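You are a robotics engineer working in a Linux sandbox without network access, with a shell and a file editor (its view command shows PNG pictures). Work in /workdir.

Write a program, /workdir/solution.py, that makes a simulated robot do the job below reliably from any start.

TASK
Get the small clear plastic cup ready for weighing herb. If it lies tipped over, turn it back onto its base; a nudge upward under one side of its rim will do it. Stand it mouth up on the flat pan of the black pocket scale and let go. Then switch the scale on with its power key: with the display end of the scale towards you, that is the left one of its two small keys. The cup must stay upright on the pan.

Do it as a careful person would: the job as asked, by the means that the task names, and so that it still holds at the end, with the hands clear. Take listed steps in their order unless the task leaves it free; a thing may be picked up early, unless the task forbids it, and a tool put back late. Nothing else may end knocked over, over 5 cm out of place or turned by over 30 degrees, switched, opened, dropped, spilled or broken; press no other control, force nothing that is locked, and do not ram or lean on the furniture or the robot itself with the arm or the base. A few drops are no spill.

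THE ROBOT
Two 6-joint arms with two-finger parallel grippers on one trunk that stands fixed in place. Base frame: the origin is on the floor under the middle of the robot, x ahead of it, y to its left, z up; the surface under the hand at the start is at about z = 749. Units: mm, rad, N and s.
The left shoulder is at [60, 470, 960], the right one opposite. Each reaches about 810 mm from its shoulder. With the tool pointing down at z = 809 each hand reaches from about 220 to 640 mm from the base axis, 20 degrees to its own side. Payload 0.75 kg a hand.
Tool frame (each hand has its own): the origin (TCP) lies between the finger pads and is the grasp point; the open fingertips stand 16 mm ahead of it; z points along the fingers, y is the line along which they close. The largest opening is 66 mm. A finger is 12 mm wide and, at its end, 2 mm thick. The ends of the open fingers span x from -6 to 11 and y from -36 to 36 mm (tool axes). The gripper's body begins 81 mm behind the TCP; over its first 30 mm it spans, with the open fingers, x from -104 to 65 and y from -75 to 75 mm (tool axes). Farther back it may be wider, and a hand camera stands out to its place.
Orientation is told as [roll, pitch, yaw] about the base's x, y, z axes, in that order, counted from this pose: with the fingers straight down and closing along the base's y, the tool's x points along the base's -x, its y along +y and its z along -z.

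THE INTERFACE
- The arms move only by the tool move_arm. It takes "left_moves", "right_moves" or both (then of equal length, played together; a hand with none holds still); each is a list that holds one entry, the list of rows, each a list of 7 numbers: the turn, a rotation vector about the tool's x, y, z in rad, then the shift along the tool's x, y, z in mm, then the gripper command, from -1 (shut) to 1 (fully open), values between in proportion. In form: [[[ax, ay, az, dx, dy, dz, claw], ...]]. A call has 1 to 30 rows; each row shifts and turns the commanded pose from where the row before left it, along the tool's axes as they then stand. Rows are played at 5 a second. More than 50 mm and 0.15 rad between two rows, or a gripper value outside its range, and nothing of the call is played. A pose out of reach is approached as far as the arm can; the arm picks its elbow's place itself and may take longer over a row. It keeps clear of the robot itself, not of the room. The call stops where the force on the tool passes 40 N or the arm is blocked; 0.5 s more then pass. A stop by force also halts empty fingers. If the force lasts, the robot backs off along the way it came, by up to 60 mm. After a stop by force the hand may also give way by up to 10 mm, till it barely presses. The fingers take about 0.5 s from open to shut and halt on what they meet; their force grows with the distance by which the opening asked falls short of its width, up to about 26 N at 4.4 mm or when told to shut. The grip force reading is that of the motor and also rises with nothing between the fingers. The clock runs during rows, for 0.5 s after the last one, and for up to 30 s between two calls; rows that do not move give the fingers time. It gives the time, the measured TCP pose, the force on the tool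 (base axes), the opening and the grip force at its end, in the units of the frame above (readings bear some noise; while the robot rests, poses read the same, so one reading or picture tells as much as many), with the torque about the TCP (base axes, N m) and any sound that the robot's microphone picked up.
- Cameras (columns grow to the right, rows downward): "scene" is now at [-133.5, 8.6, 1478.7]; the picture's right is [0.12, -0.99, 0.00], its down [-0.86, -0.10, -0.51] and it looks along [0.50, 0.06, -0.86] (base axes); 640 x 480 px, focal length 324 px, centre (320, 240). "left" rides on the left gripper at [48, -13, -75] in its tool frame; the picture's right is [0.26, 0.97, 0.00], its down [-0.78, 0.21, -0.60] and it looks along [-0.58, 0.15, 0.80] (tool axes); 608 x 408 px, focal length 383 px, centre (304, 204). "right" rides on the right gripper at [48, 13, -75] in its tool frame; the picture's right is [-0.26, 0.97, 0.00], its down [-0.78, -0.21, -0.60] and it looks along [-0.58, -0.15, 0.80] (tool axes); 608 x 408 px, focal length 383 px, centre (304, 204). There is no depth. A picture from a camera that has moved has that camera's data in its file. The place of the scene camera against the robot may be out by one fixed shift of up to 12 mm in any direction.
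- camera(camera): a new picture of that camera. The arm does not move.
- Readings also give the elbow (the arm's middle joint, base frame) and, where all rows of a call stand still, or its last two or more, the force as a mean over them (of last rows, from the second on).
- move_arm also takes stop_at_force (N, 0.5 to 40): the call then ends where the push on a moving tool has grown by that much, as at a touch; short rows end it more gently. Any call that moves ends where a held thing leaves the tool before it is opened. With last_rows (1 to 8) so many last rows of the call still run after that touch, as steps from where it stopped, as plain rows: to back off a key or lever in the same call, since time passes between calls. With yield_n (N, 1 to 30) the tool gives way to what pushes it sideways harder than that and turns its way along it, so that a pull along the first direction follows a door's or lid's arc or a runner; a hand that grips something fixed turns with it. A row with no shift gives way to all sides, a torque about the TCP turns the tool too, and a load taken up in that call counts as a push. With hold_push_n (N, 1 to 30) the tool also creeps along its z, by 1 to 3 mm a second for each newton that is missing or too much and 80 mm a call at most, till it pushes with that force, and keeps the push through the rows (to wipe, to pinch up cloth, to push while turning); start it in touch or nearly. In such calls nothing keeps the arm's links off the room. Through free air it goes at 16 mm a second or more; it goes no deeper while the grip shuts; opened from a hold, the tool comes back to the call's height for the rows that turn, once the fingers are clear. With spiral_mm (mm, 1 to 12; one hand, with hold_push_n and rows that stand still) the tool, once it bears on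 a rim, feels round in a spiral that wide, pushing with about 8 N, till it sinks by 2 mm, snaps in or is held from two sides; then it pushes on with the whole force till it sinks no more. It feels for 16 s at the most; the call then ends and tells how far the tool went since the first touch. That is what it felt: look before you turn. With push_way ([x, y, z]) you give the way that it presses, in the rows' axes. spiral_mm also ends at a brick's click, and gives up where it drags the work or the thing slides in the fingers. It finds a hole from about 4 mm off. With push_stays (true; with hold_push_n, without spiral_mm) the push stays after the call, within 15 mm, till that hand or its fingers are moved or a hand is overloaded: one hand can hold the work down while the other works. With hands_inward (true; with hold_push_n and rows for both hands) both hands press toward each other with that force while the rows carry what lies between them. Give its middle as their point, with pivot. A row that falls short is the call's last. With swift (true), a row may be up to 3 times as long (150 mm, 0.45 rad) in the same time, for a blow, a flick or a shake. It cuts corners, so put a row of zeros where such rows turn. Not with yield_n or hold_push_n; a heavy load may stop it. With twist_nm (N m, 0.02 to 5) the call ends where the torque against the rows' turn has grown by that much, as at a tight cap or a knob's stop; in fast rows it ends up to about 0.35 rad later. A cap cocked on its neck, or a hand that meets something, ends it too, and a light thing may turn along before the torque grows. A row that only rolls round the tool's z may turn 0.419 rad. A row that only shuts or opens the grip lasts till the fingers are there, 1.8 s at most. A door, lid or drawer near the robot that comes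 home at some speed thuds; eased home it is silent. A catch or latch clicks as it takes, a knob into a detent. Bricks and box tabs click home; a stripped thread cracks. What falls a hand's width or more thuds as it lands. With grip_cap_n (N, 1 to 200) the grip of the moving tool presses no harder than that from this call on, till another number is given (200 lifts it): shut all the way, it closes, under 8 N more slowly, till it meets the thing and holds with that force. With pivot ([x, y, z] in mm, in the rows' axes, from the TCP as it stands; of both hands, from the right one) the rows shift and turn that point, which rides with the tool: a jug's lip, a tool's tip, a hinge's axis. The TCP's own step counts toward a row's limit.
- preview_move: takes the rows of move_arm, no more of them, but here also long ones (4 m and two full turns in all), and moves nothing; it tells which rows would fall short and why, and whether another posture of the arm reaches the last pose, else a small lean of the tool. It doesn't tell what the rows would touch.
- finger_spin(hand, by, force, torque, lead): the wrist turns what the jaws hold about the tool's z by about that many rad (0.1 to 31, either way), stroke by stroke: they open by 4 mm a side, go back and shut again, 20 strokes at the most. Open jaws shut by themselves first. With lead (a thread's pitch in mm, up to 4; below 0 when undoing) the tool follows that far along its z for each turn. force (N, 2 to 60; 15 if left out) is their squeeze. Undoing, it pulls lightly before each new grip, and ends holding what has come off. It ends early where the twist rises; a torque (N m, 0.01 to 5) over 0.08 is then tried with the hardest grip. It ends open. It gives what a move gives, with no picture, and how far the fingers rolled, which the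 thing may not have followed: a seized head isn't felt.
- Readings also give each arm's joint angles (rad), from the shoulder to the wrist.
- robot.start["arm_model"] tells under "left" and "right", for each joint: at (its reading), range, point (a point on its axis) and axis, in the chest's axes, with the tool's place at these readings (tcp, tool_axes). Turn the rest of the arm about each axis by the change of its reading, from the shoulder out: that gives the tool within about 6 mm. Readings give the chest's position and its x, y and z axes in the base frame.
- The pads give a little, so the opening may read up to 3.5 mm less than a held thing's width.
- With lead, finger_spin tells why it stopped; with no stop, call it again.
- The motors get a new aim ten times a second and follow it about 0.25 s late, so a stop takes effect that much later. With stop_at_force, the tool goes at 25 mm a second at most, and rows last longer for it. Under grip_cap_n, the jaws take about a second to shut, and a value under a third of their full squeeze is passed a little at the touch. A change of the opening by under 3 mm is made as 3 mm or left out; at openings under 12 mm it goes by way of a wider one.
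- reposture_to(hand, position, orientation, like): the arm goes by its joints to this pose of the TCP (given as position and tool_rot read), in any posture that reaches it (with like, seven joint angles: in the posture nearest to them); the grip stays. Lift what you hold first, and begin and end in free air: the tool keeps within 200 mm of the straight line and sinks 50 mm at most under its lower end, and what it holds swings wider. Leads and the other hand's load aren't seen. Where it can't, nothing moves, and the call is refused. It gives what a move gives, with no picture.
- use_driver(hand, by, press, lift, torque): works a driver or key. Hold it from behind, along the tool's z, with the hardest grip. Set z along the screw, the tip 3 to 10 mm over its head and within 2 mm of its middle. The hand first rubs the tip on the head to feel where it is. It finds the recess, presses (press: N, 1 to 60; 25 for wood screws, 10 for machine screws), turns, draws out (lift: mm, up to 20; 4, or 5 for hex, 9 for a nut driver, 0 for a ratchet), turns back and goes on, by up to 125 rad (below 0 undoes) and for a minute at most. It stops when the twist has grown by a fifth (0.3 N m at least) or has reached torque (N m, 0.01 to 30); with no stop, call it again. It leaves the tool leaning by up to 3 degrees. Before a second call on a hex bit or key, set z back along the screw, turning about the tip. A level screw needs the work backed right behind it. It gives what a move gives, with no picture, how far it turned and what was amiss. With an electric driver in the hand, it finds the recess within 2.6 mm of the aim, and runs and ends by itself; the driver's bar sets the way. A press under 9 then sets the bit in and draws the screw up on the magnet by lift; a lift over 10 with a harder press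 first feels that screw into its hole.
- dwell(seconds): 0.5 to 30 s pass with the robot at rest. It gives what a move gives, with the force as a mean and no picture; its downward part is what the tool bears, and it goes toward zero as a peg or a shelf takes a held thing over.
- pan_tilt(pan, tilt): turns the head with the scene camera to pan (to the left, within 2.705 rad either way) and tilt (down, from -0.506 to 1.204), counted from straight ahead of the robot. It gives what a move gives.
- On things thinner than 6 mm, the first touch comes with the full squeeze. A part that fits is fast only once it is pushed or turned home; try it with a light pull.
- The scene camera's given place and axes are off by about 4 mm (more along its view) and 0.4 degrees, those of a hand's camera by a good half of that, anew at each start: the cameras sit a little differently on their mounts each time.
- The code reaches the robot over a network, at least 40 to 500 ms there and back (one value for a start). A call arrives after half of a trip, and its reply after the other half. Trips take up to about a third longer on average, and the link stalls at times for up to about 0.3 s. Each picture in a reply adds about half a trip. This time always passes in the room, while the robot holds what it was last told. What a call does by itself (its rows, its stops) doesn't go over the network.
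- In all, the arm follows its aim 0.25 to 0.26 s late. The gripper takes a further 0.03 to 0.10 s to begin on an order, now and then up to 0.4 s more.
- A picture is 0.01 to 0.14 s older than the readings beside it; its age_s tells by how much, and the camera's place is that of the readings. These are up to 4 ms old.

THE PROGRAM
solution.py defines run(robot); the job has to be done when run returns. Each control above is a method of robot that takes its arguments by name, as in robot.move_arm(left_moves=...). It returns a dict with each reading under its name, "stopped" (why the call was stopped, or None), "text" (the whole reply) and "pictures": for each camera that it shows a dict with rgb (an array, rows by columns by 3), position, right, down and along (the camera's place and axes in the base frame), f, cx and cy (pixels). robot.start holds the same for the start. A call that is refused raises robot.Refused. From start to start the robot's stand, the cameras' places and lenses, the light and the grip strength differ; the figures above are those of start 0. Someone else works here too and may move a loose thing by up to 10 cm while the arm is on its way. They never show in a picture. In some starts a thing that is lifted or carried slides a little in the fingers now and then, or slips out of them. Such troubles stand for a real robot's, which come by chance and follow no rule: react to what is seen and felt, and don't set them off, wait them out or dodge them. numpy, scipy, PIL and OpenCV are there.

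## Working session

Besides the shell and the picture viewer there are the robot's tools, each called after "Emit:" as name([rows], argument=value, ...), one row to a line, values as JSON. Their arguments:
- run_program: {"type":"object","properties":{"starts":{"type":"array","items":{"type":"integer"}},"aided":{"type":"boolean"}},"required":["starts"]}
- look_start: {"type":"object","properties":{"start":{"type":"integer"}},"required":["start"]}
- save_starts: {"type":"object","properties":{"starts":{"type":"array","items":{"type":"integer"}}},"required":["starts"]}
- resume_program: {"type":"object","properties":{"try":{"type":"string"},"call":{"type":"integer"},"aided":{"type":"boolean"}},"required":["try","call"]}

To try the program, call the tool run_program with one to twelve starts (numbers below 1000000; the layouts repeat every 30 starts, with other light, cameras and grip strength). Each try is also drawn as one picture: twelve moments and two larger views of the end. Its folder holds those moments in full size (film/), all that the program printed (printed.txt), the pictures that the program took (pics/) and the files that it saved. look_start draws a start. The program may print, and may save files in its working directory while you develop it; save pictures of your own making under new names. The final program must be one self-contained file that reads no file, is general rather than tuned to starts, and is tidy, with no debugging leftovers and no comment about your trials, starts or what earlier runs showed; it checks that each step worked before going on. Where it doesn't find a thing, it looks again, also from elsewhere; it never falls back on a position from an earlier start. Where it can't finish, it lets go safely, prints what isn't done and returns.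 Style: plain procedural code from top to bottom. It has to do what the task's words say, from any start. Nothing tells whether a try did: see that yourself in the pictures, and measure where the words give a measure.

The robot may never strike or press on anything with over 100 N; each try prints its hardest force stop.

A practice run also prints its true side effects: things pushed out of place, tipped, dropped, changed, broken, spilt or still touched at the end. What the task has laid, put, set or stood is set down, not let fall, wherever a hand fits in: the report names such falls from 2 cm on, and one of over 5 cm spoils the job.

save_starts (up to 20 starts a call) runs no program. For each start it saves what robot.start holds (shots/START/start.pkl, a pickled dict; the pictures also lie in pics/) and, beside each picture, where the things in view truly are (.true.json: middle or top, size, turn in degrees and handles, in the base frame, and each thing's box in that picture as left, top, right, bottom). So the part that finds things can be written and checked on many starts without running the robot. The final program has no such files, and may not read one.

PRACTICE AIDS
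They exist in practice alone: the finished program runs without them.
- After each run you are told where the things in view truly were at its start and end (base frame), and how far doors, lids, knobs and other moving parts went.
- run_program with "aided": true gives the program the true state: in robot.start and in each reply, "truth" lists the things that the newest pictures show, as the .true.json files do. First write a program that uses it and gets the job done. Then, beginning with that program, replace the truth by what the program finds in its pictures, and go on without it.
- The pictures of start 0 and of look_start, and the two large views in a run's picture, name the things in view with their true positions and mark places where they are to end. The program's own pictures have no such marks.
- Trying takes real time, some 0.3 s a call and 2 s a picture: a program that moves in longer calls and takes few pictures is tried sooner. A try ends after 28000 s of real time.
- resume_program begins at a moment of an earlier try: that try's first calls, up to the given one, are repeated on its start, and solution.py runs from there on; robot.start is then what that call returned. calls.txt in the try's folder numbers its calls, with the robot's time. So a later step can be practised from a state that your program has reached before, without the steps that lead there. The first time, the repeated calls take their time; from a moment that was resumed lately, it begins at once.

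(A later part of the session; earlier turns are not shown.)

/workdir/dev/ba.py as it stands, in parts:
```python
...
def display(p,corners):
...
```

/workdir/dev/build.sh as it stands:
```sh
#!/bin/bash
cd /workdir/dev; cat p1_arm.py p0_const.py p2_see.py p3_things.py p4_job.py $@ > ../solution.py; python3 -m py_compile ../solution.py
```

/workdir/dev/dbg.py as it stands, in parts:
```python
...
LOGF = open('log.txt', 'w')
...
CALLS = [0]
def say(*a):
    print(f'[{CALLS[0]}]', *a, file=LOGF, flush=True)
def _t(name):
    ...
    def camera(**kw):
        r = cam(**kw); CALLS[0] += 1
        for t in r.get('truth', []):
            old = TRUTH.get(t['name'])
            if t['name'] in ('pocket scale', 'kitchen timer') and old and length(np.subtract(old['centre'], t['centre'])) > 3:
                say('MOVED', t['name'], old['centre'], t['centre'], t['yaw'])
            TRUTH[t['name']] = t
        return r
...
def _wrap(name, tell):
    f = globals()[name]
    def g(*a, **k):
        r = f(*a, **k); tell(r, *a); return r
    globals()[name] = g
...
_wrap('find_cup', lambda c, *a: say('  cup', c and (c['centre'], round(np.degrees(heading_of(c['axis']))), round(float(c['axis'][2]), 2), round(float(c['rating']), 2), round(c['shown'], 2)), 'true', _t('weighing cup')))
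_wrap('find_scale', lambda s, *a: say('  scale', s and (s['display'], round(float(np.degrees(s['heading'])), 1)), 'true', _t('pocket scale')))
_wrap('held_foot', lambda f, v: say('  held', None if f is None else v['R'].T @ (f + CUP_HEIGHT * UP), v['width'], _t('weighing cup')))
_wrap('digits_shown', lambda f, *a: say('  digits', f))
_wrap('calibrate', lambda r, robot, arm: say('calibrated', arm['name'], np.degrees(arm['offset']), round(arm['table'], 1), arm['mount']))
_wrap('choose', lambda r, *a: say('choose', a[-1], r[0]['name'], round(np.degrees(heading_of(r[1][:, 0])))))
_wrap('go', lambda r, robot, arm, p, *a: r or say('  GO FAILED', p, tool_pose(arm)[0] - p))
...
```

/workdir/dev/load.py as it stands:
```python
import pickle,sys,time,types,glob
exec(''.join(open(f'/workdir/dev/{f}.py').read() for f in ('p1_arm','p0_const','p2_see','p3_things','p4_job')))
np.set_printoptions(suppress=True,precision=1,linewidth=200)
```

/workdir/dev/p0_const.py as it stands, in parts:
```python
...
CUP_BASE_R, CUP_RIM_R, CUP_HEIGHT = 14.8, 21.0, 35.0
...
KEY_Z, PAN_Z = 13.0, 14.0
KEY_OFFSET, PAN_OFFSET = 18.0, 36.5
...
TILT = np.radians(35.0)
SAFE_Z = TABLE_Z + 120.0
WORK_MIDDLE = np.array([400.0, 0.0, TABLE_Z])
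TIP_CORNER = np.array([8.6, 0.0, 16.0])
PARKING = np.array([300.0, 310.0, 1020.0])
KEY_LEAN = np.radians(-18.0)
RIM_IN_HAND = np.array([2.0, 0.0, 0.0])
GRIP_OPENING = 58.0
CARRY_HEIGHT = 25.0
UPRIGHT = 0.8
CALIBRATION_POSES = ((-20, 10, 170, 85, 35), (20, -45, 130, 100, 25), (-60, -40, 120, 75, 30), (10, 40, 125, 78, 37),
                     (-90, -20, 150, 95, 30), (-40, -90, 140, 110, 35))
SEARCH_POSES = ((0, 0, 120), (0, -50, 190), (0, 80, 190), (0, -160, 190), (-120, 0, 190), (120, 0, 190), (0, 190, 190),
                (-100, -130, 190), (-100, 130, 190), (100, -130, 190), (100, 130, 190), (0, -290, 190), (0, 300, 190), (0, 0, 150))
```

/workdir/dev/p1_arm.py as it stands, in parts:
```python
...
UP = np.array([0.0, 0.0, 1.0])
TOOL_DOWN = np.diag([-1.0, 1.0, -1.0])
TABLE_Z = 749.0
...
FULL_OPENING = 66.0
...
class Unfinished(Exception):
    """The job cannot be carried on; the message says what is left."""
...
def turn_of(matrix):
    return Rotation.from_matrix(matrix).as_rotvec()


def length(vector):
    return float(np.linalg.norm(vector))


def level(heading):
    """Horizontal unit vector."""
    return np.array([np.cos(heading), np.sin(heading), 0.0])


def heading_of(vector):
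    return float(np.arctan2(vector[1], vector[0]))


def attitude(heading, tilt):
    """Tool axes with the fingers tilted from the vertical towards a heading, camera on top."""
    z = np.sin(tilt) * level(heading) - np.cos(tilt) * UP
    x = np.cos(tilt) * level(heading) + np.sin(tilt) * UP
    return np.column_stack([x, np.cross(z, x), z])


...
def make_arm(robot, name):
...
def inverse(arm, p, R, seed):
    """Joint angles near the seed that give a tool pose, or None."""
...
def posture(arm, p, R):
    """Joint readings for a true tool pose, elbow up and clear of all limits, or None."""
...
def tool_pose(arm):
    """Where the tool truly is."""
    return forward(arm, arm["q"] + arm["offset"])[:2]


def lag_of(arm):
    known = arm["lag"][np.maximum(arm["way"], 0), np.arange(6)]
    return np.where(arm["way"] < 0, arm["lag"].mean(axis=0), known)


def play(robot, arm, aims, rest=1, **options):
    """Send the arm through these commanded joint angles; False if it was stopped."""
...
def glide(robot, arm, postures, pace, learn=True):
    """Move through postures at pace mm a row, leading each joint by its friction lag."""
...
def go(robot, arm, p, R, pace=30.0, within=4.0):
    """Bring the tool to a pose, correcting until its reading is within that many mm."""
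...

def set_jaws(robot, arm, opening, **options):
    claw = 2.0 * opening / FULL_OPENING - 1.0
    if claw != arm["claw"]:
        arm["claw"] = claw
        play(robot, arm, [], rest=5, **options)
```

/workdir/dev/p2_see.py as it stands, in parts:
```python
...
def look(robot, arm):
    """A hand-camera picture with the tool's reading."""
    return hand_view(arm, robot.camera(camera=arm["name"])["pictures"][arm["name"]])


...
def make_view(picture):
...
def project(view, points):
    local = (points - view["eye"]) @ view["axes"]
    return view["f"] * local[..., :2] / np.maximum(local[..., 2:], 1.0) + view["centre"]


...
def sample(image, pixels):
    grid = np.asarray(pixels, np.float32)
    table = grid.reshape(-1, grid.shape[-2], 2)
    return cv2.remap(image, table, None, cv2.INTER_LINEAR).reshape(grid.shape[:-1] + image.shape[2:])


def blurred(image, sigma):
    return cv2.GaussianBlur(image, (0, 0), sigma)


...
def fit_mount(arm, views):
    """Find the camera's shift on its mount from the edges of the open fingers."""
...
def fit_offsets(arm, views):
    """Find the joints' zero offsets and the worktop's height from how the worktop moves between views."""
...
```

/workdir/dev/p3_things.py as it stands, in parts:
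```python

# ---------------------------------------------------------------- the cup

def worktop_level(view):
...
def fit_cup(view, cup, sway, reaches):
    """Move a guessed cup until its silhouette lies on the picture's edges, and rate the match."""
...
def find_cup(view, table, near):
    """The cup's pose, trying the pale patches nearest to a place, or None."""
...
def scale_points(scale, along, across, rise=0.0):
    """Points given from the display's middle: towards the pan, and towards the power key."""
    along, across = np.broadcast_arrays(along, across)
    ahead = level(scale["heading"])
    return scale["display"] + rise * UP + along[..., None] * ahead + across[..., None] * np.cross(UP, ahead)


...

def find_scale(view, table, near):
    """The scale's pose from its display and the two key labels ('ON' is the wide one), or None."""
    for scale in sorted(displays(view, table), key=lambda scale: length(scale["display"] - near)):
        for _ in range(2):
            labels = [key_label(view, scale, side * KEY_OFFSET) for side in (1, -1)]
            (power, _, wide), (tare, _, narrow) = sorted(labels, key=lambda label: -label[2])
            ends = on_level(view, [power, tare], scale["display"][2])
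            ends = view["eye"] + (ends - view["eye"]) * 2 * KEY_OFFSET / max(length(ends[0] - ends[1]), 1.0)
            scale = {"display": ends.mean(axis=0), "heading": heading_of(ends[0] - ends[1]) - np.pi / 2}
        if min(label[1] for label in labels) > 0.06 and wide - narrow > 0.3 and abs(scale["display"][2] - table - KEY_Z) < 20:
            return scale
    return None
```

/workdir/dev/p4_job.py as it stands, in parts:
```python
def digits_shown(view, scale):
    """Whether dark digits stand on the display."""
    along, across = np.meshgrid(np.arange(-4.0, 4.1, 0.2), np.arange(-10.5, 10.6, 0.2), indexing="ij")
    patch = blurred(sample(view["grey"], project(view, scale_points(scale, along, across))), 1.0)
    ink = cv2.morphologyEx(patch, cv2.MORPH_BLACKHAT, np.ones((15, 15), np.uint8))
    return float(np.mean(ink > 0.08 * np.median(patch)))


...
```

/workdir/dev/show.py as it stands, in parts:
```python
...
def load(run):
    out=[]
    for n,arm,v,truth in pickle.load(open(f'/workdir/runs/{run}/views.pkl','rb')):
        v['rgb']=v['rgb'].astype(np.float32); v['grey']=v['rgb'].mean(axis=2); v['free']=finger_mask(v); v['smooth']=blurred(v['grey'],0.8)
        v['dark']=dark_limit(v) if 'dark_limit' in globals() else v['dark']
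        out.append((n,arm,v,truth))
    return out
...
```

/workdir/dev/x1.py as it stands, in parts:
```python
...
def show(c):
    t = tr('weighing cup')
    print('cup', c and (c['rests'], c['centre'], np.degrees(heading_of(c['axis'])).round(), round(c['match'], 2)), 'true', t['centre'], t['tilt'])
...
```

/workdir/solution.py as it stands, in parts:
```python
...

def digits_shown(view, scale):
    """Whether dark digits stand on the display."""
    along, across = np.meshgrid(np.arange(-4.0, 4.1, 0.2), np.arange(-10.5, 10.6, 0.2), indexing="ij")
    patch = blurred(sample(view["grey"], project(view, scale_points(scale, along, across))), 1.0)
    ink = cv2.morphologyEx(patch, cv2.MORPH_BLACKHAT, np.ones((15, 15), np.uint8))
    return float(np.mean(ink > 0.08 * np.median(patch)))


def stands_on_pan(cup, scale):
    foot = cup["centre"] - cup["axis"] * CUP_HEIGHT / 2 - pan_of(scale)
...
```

View /tmp/m.png

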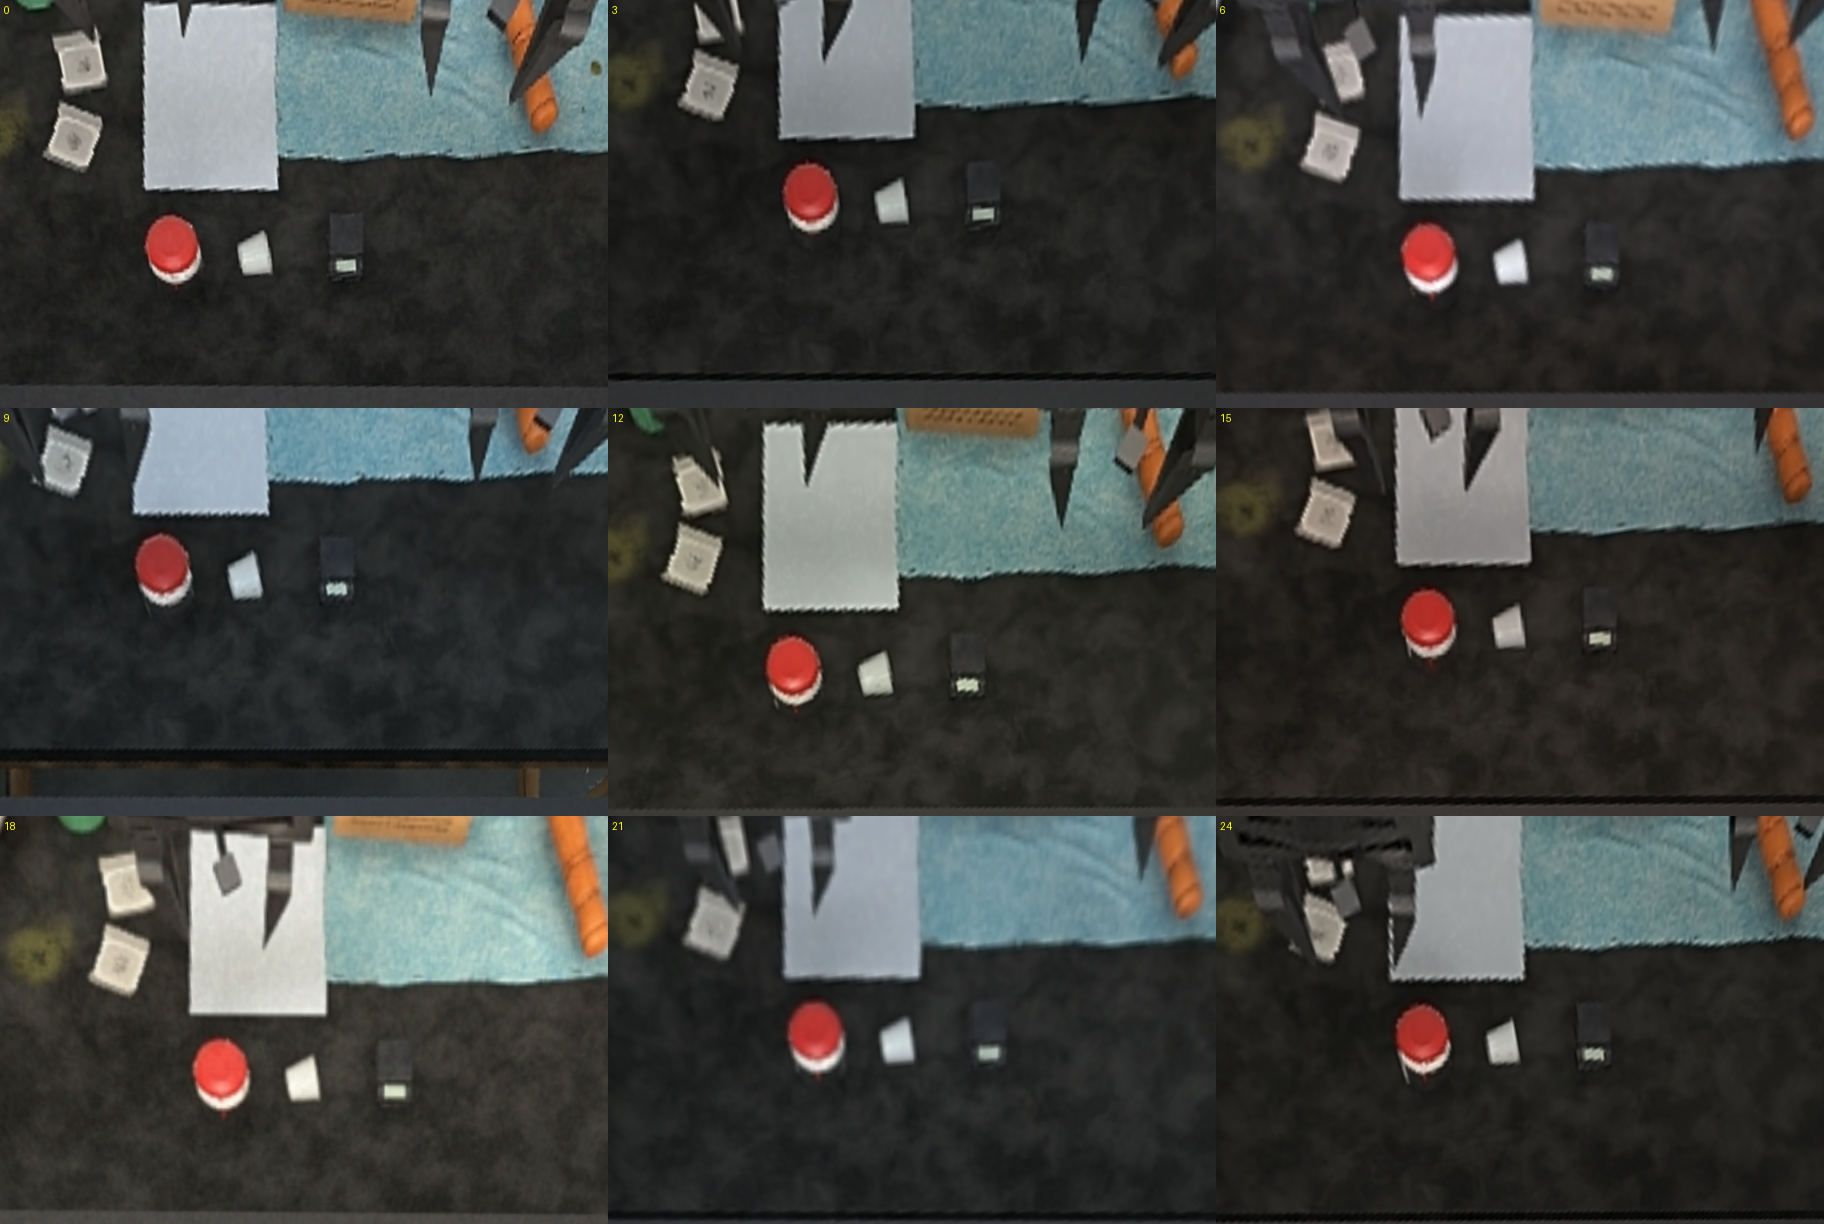

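```bash
cd /workdir; python3 - <<'E'
s=open('dev/p1_arm.py').read()
a=s.index('def set_jaws')
s=s[:a]+'''def set_jaws(robot, arm, opening, **options):
    """Work the fingers, with the joints eased to the middle of their friction so that the hand stays put."""
    claw = 2.0 * opening / FULL_OPENING - 1.0
    if claw != arm["claw"]:
        arm["claw"], arm["way"] = claw, np.full(6, -1)
        play(robot, arm, [arm["q"] + lag_of(arm)], rest=4, **options)
'''
open('dev/p1_arm.py','w').write(s)

s=open('dev/p3_things.py').read()
s=s.replace('''# ---------------------------------------------------------------- the cup
''','''# ---------------------------------------------------------------- the cup
''')
s+='''

def rough_places(picture, area):
    """Pale patches of about this area on the worktop in a scene picture, likeliest first."""
    view = make_view(picture)
    x, y = np.meshgrid(np.arange(200.0, 660.0, 2.0), np.arange(-400.0, 400.0, 2.0))
    ground = np.dstack([x, y, np.full_like(x, TABLE_Z + PAN_Z)])
    rgb = sample(view["rgb"], project(view, ground))
    grey = rgb.mean(axis=2)
    pale = (grey > 1.8 * np.percentile(grey, 30) + 35.0) & (np.ptp(rgb, axis=2) < 0.4 * grey)
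    count, labels = cv2.connectedComponents(pale.astype(np.uint8))
    rated = []
    for patch in (labels == label for label in range(1, count)):
        around = cv2.dilate(patch.astype(np.uint8), np.ones((11, 11), np.uint8)) > 0
        crowding = np.mean(grey[around & ~patch] > 0.6 * np.median(grey[patch]))
        place = ground[patch].mean(axis=0)
        misfit = abs(np.log(4.0 * patch.sum() / area)) + 2.0 * crowding + length(place - WORK_MIDDLE) / 400.0
        rated.append((misfit, place))
    return [place for misfit, place in sorted(rated, key=lambda item: item[0])[:2] if misfit < 1.6]
'''
open('dev/p3_things.py','w').write(s)
E
cat > /tmp/t2.py <<'E'
exec(open('/workdir/dev/show.py').read().split("if __name__")[0])
import json
for n in range(30):
    st=pickle.load(open(f'/workdir/shots/{n}/start.pkl','rb'))
    T={t['name']:t for t in json.load(open(f'/workdir/shots/{n}/pics/000_scene.true.json'))['things']}
    tc=np.array(T['weighing cup']['centre']); ts=np.array(T['pocket scale']['centre'])-[24,0,-6]
    t0=time.time()
    print(n,[(p-tc)[:2].round().tolist() for p in rough_places(st['pictures']['scene'],1600)],[(p-ts)[:2].round().tolist() for p in rough_places(st['pictures']['scene'],380)],round(time.time()-t0,1))
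E
python3 /tmp/t2.py
cat > /tmp/t3.py <<'E'
exec(open('/workdir/dev/show.py').read().split("if __name__")[0])
for run in sorted(glob.glob('/workdir/runs/008_*')):
    out=[]
    for n,arm,v,T in load(run.split('/')[-1]):
        s=find_scale(v,arm['table'] or 749.,WORK_MIDDLE)
        if s: out.append((n,round(digits_shown(v,s),2)))
    print(out)
E
python3 /tmp/t3.py
```

```text
0 [[16.0, -4.0], [-3.0, 90.0]] [[11.0, -2.0], [4.0, 205.0]] 0.1
1 [[9.0, 10.0], [-11.0, 108.0]] [[4.0, 9.0]] 0.1
2 [[-4.0, -14.0], [215.0, 201.0]] [[-8.0, -13.0], [-19.0, 194.0]] 0.1
3 [[27.0, 11.0], [6.0, 107.0]] [[22.0, 12.0], [13.0, 221.0]] 0.1
4 [[-1.0, 8.0], [-23.0, 104.0]] [[-4.0, 10.0], [241.0, 319.0]] 0.1
5 [[-11.0, -3.0], [-30.0, 94.0]] [[-16.0, -4.0], [-23.0, 208.0]] 0.1
6 [[6.0, -3.0], [-15.0, 94.0]] [[2.0, -2.0], [-8.0, 208.0]] 0.1
7 [[-3.0, 7.0], [-23.0, 103.0]] [[-7.0, 8.0], [-16.0, 217.0]] 0.1
8 [[10.0, -2.0], [-1.0, -117.0]] [[6.0, -3.0], [-6.0, 208.0]] 0.1
9 [[16.0, 10.0], [-1.0, 105.0]] [[11.0, 9.0], [6.0, 219.0]] 0.1
10 [[15.0, 7.0], [241.0, 228.0]] [[10.0, 7.0], [-1.0, 216.0]] 0.1
11 [[13.0, -3.0], [-10.0, 94.0]] [[8.0, -3.0], [-3.0, 208.0]] 0.1
12 [[2.0, -18.0], [224.0, 203.0]] [[-2.0, -19.0], [-13.0, 192.0]] 0.1
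13 [[20.0, 6.0], [3.0, 103.0]] [[15.0, 5.0]] 0.1
14 [[-2.0, 6.0], [221.0, 230.0]] [[-6.0, 6.0], [-18.0, 217.0]] 0.1
15 [[7.0, -1.0], [219.0, 225.0]] [[3.0, 0.0], [-8.0, 210.0]] 0.1
16 [[9.0, 4.0], [-11.0, 99.0]] [[3.0, 5.0], [-4.0, 214.0]] 0.1
17 [[-3.0, 8.0], [-22.0, 104.0]] [[-8.0, 8.0], [-15.0, 218.0]] 0.1
18 [[5.0, -13.0], [-16.0, 85.0]] [[-0.0, -13.0], [-9.0, 199.0]] 0.0
19 [[-10.0, -7.0], [-30.0, 89.0]] [[-15.0, -5.0], [-23.0, 204.0]] 0.1
20 [[13.0, 10.0], [227.0, 222.0]] [[9.0, 11.0], [-1.0, 219.0]] 0.1
21 [[-1.0, 3.0], [-21.0, 100.0]] [[-5.0, 4.0], [-14.0, 215.0]] 0.1
22 [[7.0, -14.0], [226.0, 195.0]] [[2.0, -13.0], [-6.0, 196.0]] 0.1
23 [[1.0, 3.0], [222.0, 204.0]] [[-4.0, 4.0], [-14.0, 214.0]] 0.1
24 [[-2.0, 7.0], [-24.0, 105.0]] [[-7.0, 8.0], [-17.0, 219.0]] 0.1
25 [[4.0, 3.0], [-15.0, 100.0]] [[-1.0, 4.0], [-8.0, 214.0]] 0.1
26 [[-1.0, -9.0], [216.0, 222.0]] [[-5.0, -8.0], [-14.0, 201.0]] 0.0
27 [[4.0, -15.0], [219.0, 214.0]] [[-2.0, -14.0], [-10.0, 197.0]] 0.1
28 [[-5.0, 6.0], [209.0, 242.0]] [[-9.0, 6.0], [-18.0, 216.0]] 0.1
29 [[-1.0, -1.0], [-21.0, 95.0]] [[-6.0, -1.0], [249.0, 194.0]] 0.1
[(5, 0.0), (8, 0.0), (11, 0.0), (17, 0.0), (34, 0.0), (46, 0.0), (56, 0.0), (58, 0.0), (63, 0.0), (67, 0.43), (72, 0.48), (74, 0.48)]
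[(5, 0.0), (8, 0.0), (17, 0.0), (31, 0.0), (41, 0.0), (51, 0.0), (53, 0.0), (58, 0.0), (63, 0.44), (68, 0.41), (70, 0.44)]
[(5, 0.0), (8, 0.0), (11, 0.0), (17, 0.0), (30, 0.0), (42, 0.0), (52, 0.0), (54, 0.0), (59, 0.0), (63, 0.44), (68, 0.44), (70, 0.48)]
[(8, 0.0), (14, 0.0), (23, 0.0), (32, 0.0), (51, 0.0), (64, 0.0), (74, 0.0), (76, 0.0), (81, 0.0), (85, 0.44), (90, 0.37), (92, 0.46)]
[(5, 0.0), (8, 0.0), (11, 0.0), (17, 0.0), (31, 0.0), (41, 0.0), (53, 0.0), (55, 0.0), (60, 0.0), (65, 0.45), (70, 0.47), (72, 0.49)]
[(5, 0.0), (8, 0.0), (17, 0.0), (33, 0.0), (43, 0.0), (53, 0.0), (55, 0.0), (60, 0.0), (66, 0.43), (71, 0.44), (73, 0.47)]
```

```bash
cd /workdir; cat > dev/p4_job.py <<'E'


def pan_of(scale):
    return scale_points(scale, PAN_OFFSET, 0.0, PAN_Z - KEY_Z)


def foot_of(cup):
    """The point that lies a cup's height below the middle of the rim."""
    return cup["centre"] + (cup["axis"] / 2 - UP) * CUP_HEIGHT


def stands_on_pan(cup, scale):
    miss = foot_of(cup) - pan_of(scale)
    return cup["axis"][2] > 0.98 and length(miss[:2]) < 5.0 and abs(miss[2]) < 7.0


# ---------------------------------------------------------------- getting about

def raised(p):
    return np.array([p[0], p[1], max(p[2], SAFE_Z)])


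def reaches(arm, places, R):
    """Whether the tool can come down to these places and pass through them without a wrist flip."""
    postures = []
    for p in [*places, raised(places[0])]:
        postures.append(posture(arm, p, R))
        if postures[-1] is None or np.abs(postures[-1] - postures[0]).max() > 1.6:
            return False
    return True


def move_to_height(robot, arm, z, pace=15.0):
    """Move the tool straight up or down."""
    here, R = tool_pose(arm)
    q = inverse(arm, np.array([here[0], here[1], z]), R, arm["q"] + arm["offset"])
    return q is not None and glide(robot, arm, [q - arm["offset"]], pace, learn=z > here[2])


def travel(robot, arm, p, R, within=6.0):
    """Go to a pose, by way of the safe height unless it is close by."""
    here, axes = tool_pose(arm)
    if length((p - here)[:2]) > 30.0 or length(turn_of(axes.T @ R)) > 0.2:
        if here[2] < SAFE_Z - 15.0:
            move_to_height(robot, arm, SAFE_Z, 25.0)
        if p[2] < SAFE_Z and not go(robot, arm, raised(p), R, 40.0, 25.0):
            return False
    return go(robot, arm, p, R, within=within)


def park(robot, arm):
    if not arm["parked"]:
        arm["parked"] = travel(robot, arm, PARKING * [1.0, arm["side"], 1.0], TOOL_DOWN, 30.0)


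def calibrate(robot, arm):
    """Learn the camera's mount and the joints' offsets from views of the worktop."""
    views = []
    set_jaws(robot, arm, FULL_OPENING)
    for x, y, height, heading, tilt in CALIBRATION_POSES:
        R = attitude(-arm["side"] * np.radians(heading), np.radians(tilt))
        travel(robot, arm, WORK_MIDDLE + [x, -arm["side"] * y, height], R, 30.0)
        views.append(look(robot, arm))
        if len(views) >= 4:
            fit_mount(arm, views)
            if fit_offsets(arm, views):
                return
    raise Unfinished(f"the {arm['name']} arm could not be calibrated")


def take_over(robot, arms, arm):
    """Make this the working arm, first in the list, with the other one out of the way."""
    arms.sort(key=lambda other: other is not arm)
    park(robot, arms[1])
    arm["parked"] = False
    if arm["table"] is None:
        calibrate(robot, arm)


def choose(robot, arms, attitudes, route):
    """The working arm and attitude for route(R), or None; early attitudes and the present arm come first."""
    options = [(rank + 10 * idle, arm, R) for idle, arm in enumerate(arms) for rank, R in enumerate(attitudes(arm))]
    for _, arm, R in sorted(options, key=lambda option: option[0]):
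        if reaches(arm, route(R), R):
            take_over(robot, arms, arm)
            return arm, R
    return None, None


def overhand(arm):
    """Attitudes with the hand reaching across the worktop and its camera looking straight down."""
    return [attitude(-arm["side"] * np.radians(heading), TILT) for heading in (85, 78, 92, 71, 100, 64, 110, 125, 30, 10)]


def places_to_look(robot, near, area):
    """Spots and heights: where a thing should be, what the scene camera suggests, then all round."""
    if near is not None:
        yield near, 120.0
    for place in rough_places(robot.camera(camera="scene")["pictures"]["scene"], area):
        yield place, 130.0
    for x, y in SEARCH_STEPS:
        yield (WORK_MIDDLE if near is None else near) + [x, y, 0.0], 190.0


def seek(robot, arms, find, near, area):
    """A thing and the view that shows it, from a hand camera above it."""
    for spot, height in places_to_look(robot, near, area):
        def route(R):
            return [np.array([spot[0], spot[1], TABLE_Z + height]) - 40.0 * level(heading_of(R[:, 2]))]

        arm, R = choose(robot, arms, overhand, route)
        if arm:
            set_jaws(robot, arm, FULL_OPENING)
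            travel(robot, arm, route(R)[0], R, 15.0)
            view = look(robot, arm)
            thing = find(view, arm["table"], spot)
            if thing:
                return thing, view
    raise Unfinished("the cup or the scale is nowhere to be seen")


# ---------------------------------------------------------------- righting the cup

def nudge_route(cup, R):
    """Tool places: above the cup, before its mouth, up under its rim, and on over its base's edge."""
    mouth = level(heading_of(cup["axis"]))
    top = cup["centre"] + cup["axis"] * CUP_HEIGHT / 2 + CUP_RIM_R * np.cross(cup["axis"], np.cross(UP, mouth))
    steps = ((12, 38), (12, -21), (-2, -21), (-13, -11), (-26, -4), (-42, 0))
    return [top + out * mouth + up * UP - R @ TIP_CORNER for out, up in steps]


def right_cup(robot, arms, cup):
    """Tip the lying cup onto its base with a fingertip; returns where to look for it next."""
    push = heading_of(-cup["axis"])
    attitudes = [attitude(push + np.radians(skew), TILT) for skew in sorted(range(-63, 64, 7), key=abs)]
    arm, R = choose(robot, arms, lambda arm: attitudes, lambda R: nudge_route(cup, R))
    if not arm:
        raise Unfinished("neither hand reaches into the cup's mouth")
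    set_jaws(robot, arm, 0.0)
    if not travel(robot, arm, nudge_route(cup, R)[0], R):
        return cup["centre"]
    seen = find_cup(look(robot, arm), arm["table"], cup["centre"])
    if not seen or length(seen["centre"] - cup["centre"]) > 12.0 or seen["axis"] @ cup["axis"] < 0.97:
        return (seen or cup)["centre"]
    route = nudge_route(seen, R)
    if reaches(arm, route, R) and go(robot, arm, route[1], R, 15.0, 2.0):
        glide(robot, arm, [posture(arm, p, R) for p in route[2:]], 6.0, learn=False)
    move_to_height(robot, arm, SAFE_Z)
    return seen["centre"] + 2 * CUP_BASE_R * level(push)


# ---------------------------------------------------------------- moving the cup

def holding_place(foot, R):
    """Where the tool is when it holds, by the rim, a cup that stands on this spot."""
    return foot + CUP_HEIGHT * UP - R @ RIM_IN_HAND


def holds_cup(arm):
    return arm["claw"] < -0.99 and 2 * CUP_BASE_R < arm["width"] < 2 * CUP_RIM_R + 4.0


def held_foot(view):
    """The way from the TCP to the middle of the held cup's base."""
    guess = {"centre": view["p"] + view["R"] @ RIM_IN_HAND - UP * CUP_HEIGHT / 2, "axis": UP}
    cup = fit_cup(view, guess, (0.02, 0.02, 0.02), (12, 9, 6, 4, 3, 2, 1.5))
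    return foot_of(cup if cup["match"] > 0.4 else guess) - view["p"]


def pick_up(robot, arm, cup, R):
    """Grip the standing cup across its rim; returns the spot it stands on, or None."""
    set_jaws(robot, arm, 2 * CUP_RIM_R + 16.0)
    if not travel(robot, arm, holding_place(foot_of(cup), R) + 35.0 * UP, R, 4.0):
        return None
    seen = find_cup(look(robot, arm), arm["table"], cup["centre"])
    if not seen or length(seen["centre"] - cup["centre"]) > 15.0 or seen["axis"][2] < UPRIGHT:
        return None
    grip = holding_place(foot_of(seen), R)
    if not (go(robot, arm, grip + 16.0 * UP, R, 15.0, 2.5) and go(robot, arm, grip, R, 10.0, 2.0)):
        return None
    set_jaws(robot, arm, 0.0, grip_cap_n=5.0)
    return foot_of(seen) if holds_cup(arm) else None


def carrying_z(arm, R):
    return holding_place(UP * (arm["table"] + CARRY_HEIGHT), R)[2]


def carry(robot, arm, p, R):
    """Take the held cup, just high enough to clear the scale, to above a tool place."""
    z = carrying_z(arm, R)
    if tool_pose(arm)[0][2] < z - 6.0 and not move_to_height(robot, arm, z, 10.0):
        return False
    return holds_cup(arm) and go(robot, arm, np.array([p[0], p[1], z]), R, 20.0, 7.0) and holds_cup(arm)


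def scale_viewpoint(arm, scale, R):
    """The tool place from which the camera sees the display past the held cup and the fingers."""
    eye = UP * carrying_z(arm, R) + R @ arm["camera"][0]
    ray = R @ arm["camera"][1] @ [0.45 * arm["side"], -0.3, 1.0]
    return UP * carrying_z(arm, R) + scale["display"] - eye - ray * (scale["display"][2] - eye[2]) / ray[2]


def let_go(robot, arm, z):
    """Lower a held cup until the tool is at this height, open the fingers and withdraw upwards."""
    if holds_cup(arm):
        move_to_height(robot, arm, z - 2.5, 4.0)
    set_jaws(robot, arm, min(arm["width"] + 20.0, FULL_OPENING))
    if tool_pose(arm)[0][2] < SAFE_Z - 15.0:
        move_to_height(robot, arm, SAFE_Z)


def move_cup(robot, arms, cup, scale):
    """Put the standing cup on the pan, or back if the scale has gone; returns where to look for it next."""
    def route(R):
        return [holding_place(foot, R) + lift * UP for foot in (foot_of(cup), pan_of(scale)) for lift in (-4.0, 35.0)]

    arm, R = choose(robot, arms, overhand, route)
    if not arm:
        raise Unfinished("neither hand reaches both the cup and the pan")
    spot = pick_up(robot, arm, cup, R)
    if spot is None:
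        let_go(robot, arm, holding_place(foot_of(cup), R)[2])
        return cup["centre"]
    viewpoint = scale_viewpoint(arm, scale, R)
    if not reaches(arm, [viewpoint], R):
        spot = pan_of(scale)
    elif carry(robot, arm, viewpoint, R):
        seen = find_scale(look(robot, arm), arm["table"], scale["display"])
        if seen and reaches(arm, [holding_place(pan_of(seen), R)], R):
            spot = pan_of(seen)
    p = holding_place(spot, R)
    if holds_cup(arm) and carry(robot, arm, p, R):
        p = spot - held_foot(look(robot, arm))
        go(robot, arm, p + 8.0 * UP, R, 10.0, 1.5)
    let_go(robot, arm, p[2])
    return tool_pose(arm)[0]


# ---------------------------------------------------------------- switching on

def key_place(scale, R, height):
    """Where the tool is with its fingertip at a height over the power key."""
    return scale_points(scale, -1.5, KEY_OFFSET, height) - R @ TIP_CORNER


def press_power_key(robot, arms, scale, depth):
    """Press the key once with the shut fingers, leaning away from the cup; depth sets the force."""
    attitudes = [attitude(scale["heading"] + np.radians(skew), KEY_LEAN) for skew in (180, 165, 150, 195, 135)]
    arm, R = choose(robot, arms, lambda arm: attitudes, lambda R: [key_place(scale, R, z) for z in (28.0, -depth)])
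    if not arm:
        raise Unfinished("neither hand reaches the power key")
    set_jaws(robot, arm, 0.0)
    if not travel(robot, arm, key_place(scale, R, 28.0), R, 3.0):
        return
    seen = find_scale(look(robot, arm), arm["table"], scale["display"])
    if not seen or seen["on"] or length(seen["display"] - scale["display"]) > 10.0:
        return
    if reaches(arm, [key_place(seen, R, -depth)], R) and go(robot, arm, key_place(seen, R, 8.0), R, 10.0, 1.5):
        glide(robot, arm, [posture(arm, key_place(seen, R, -depth), R)], 4.0, learn=False)
        go(robot, arm, key_place(seen, R, 28.0), R, 15.0, 10.0)


# ---------------------------------------------------------------- the job

def run(robot):
    """Look at how things stand and take the step that is due, until none is."""
    arms = [make_arm(robot, name) for name in ("right", "left")]
    cup_place = scale_place = None
    depth, due = 7.0, 0
    try:
        for _ in range(16):
            cup, view = seek(robot, arms, find_cup, cup_place, CUP_AREA)
            cup_place = cup["centre"]
            if cup["axis"][2] < UPRIGHT:
                due, cup_place = 0, right_cup(robot, arms, cup)
                continue
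            due = 1
            scale = find_scale(view, arms[0]["table"], cup_place)
            scale = scale or seek(robot, arms, find_scale, scale_place, DISPLAY_AREA)[0]
            scale_place = scale["display"]
            if not stands_on_pan(cup, scale):
                cup_place = move_cup(robot, arms, cup, scale)
            elif not scale["on"]:
                due = 2
                press_power_key(robot, arms, scale, depth)
                depth = min(depth + 3.0, 14.0)
            else:
                print("The cup stands on the pan and the scale is on.")
                break
        else:
            raise Unfinished("the same steps failed again and again")
    except (Unfinished, robot.Refused) as trouble:
        print(f"Not done: {', '.join(STEPS[due:])} ({trouble}).")
        let_go(robot, arms[0], TABLE_Z + CUP_HEIGHT)
    park(robot, arms[0])
E
python3 - <<'E'
s=open('dev/p0_const.py').read()
s=s[:s.index('SEARCH_POSES')].replace('GRIP_OPENING = 58.0\n','').replace('np.array([2.0, 0.0, 0.0])','np.array([3.0, 0.0, 0.0])')
s+='''SEARCH_STEPS = ((0, 0), (70, 0), (-70, 0), (0, -120), (0, 120), (100, -100), (100, 100), (-100, -100), (-100, 100),
                (0, -240), (0, 240), (160, 0))
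CUP_AREA, DISPLAY_AREA = 1600.0, 380.0
STEPS = ("righting the cup", "standing it on the pan", "switching the scale on")
'''
open('dev/p0_const.py','w').write(s)
s=open('dev/p3_things.py').read()
s=s.replace('def find_scale(','''def digits_shown(view, scale):
    """Whether dark digits stand on the display."""
    along, across = np.meshgrid(np.arange(-4.0, 4.1, 0.2), np.arange(-10.5, 10.6, 0.2), indexing="ij")
    patch = blurred(sample(view["grey"], project(view, scale_points(scale, along, across))), 1.0)
    ink = cv2.morphologyEx(patch, cv2.MORPH_BLACKHAT, np.ones((15, 15), np.uint8))
    return bool(np.mean(ink > 0.08 * np.median(patch)) > 0.12)


def find_scale(''').replace('''            return scale
''','''            return dict(scale, on=digits_shown(view, scale))
''')
open('dev/p3_things.py','w').write(s)
s=open('dev/dbg.py').read()
s=s.replace("_wrap('digits_shown', lambda f, *a: say('  digits', f))\n","").replace("round(float(np.degrees(s['heading'])), 1))","round(float(np.degrees(s['heading'])), 1), s['on'])")
s=s.replace("say('choose', a[-1], r[0]['name'], round(np.degrees(heading_of(r[1][:, 0]))))","say('choose', a[-1].__qualname__.split('.')[0], r[0] and (r[0]['name'], round(np.degrees(heading_of(r[1][:, 0])))))")
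s=s.replace("print(f'[{CALLS[0]}]', *a, file=LOGF, flush=True)","print(f'[{CALLS[0]}]', ' '.join(map(str, a)).replace('np.float64', '').replace('array', ''), file=LOGF, flush=True)")
open('dev/dbg.py','w').write(s)
E
dev/build.sh dbg.py
cat > dev/sum.sh <<'E'
#!/bin/bash
for d in /workdir/runs/$1_*; do echo "$(basename $d): calls $(tail -1 $d/calls.txt | cut -d' ' -f1) | $(grep -h 'held' $d/log.txt | sed 's/.*held \(\[[^]]*\]\).*/\1/' | tr '\n' ' ')| $(grep 'on pan True' $d/log.txt | tail -1 | sed 's/.*True//') | $(head -c 150 $d/printed.txt | tr '\n' ' ')"; grep -hE "STOP|MOVED|FAILED|None|left" $d/log.txt | grep -v "true None" | cut -c1-260; done
E
chmod +x dev/sum.sh
```

```text
(no output)
```

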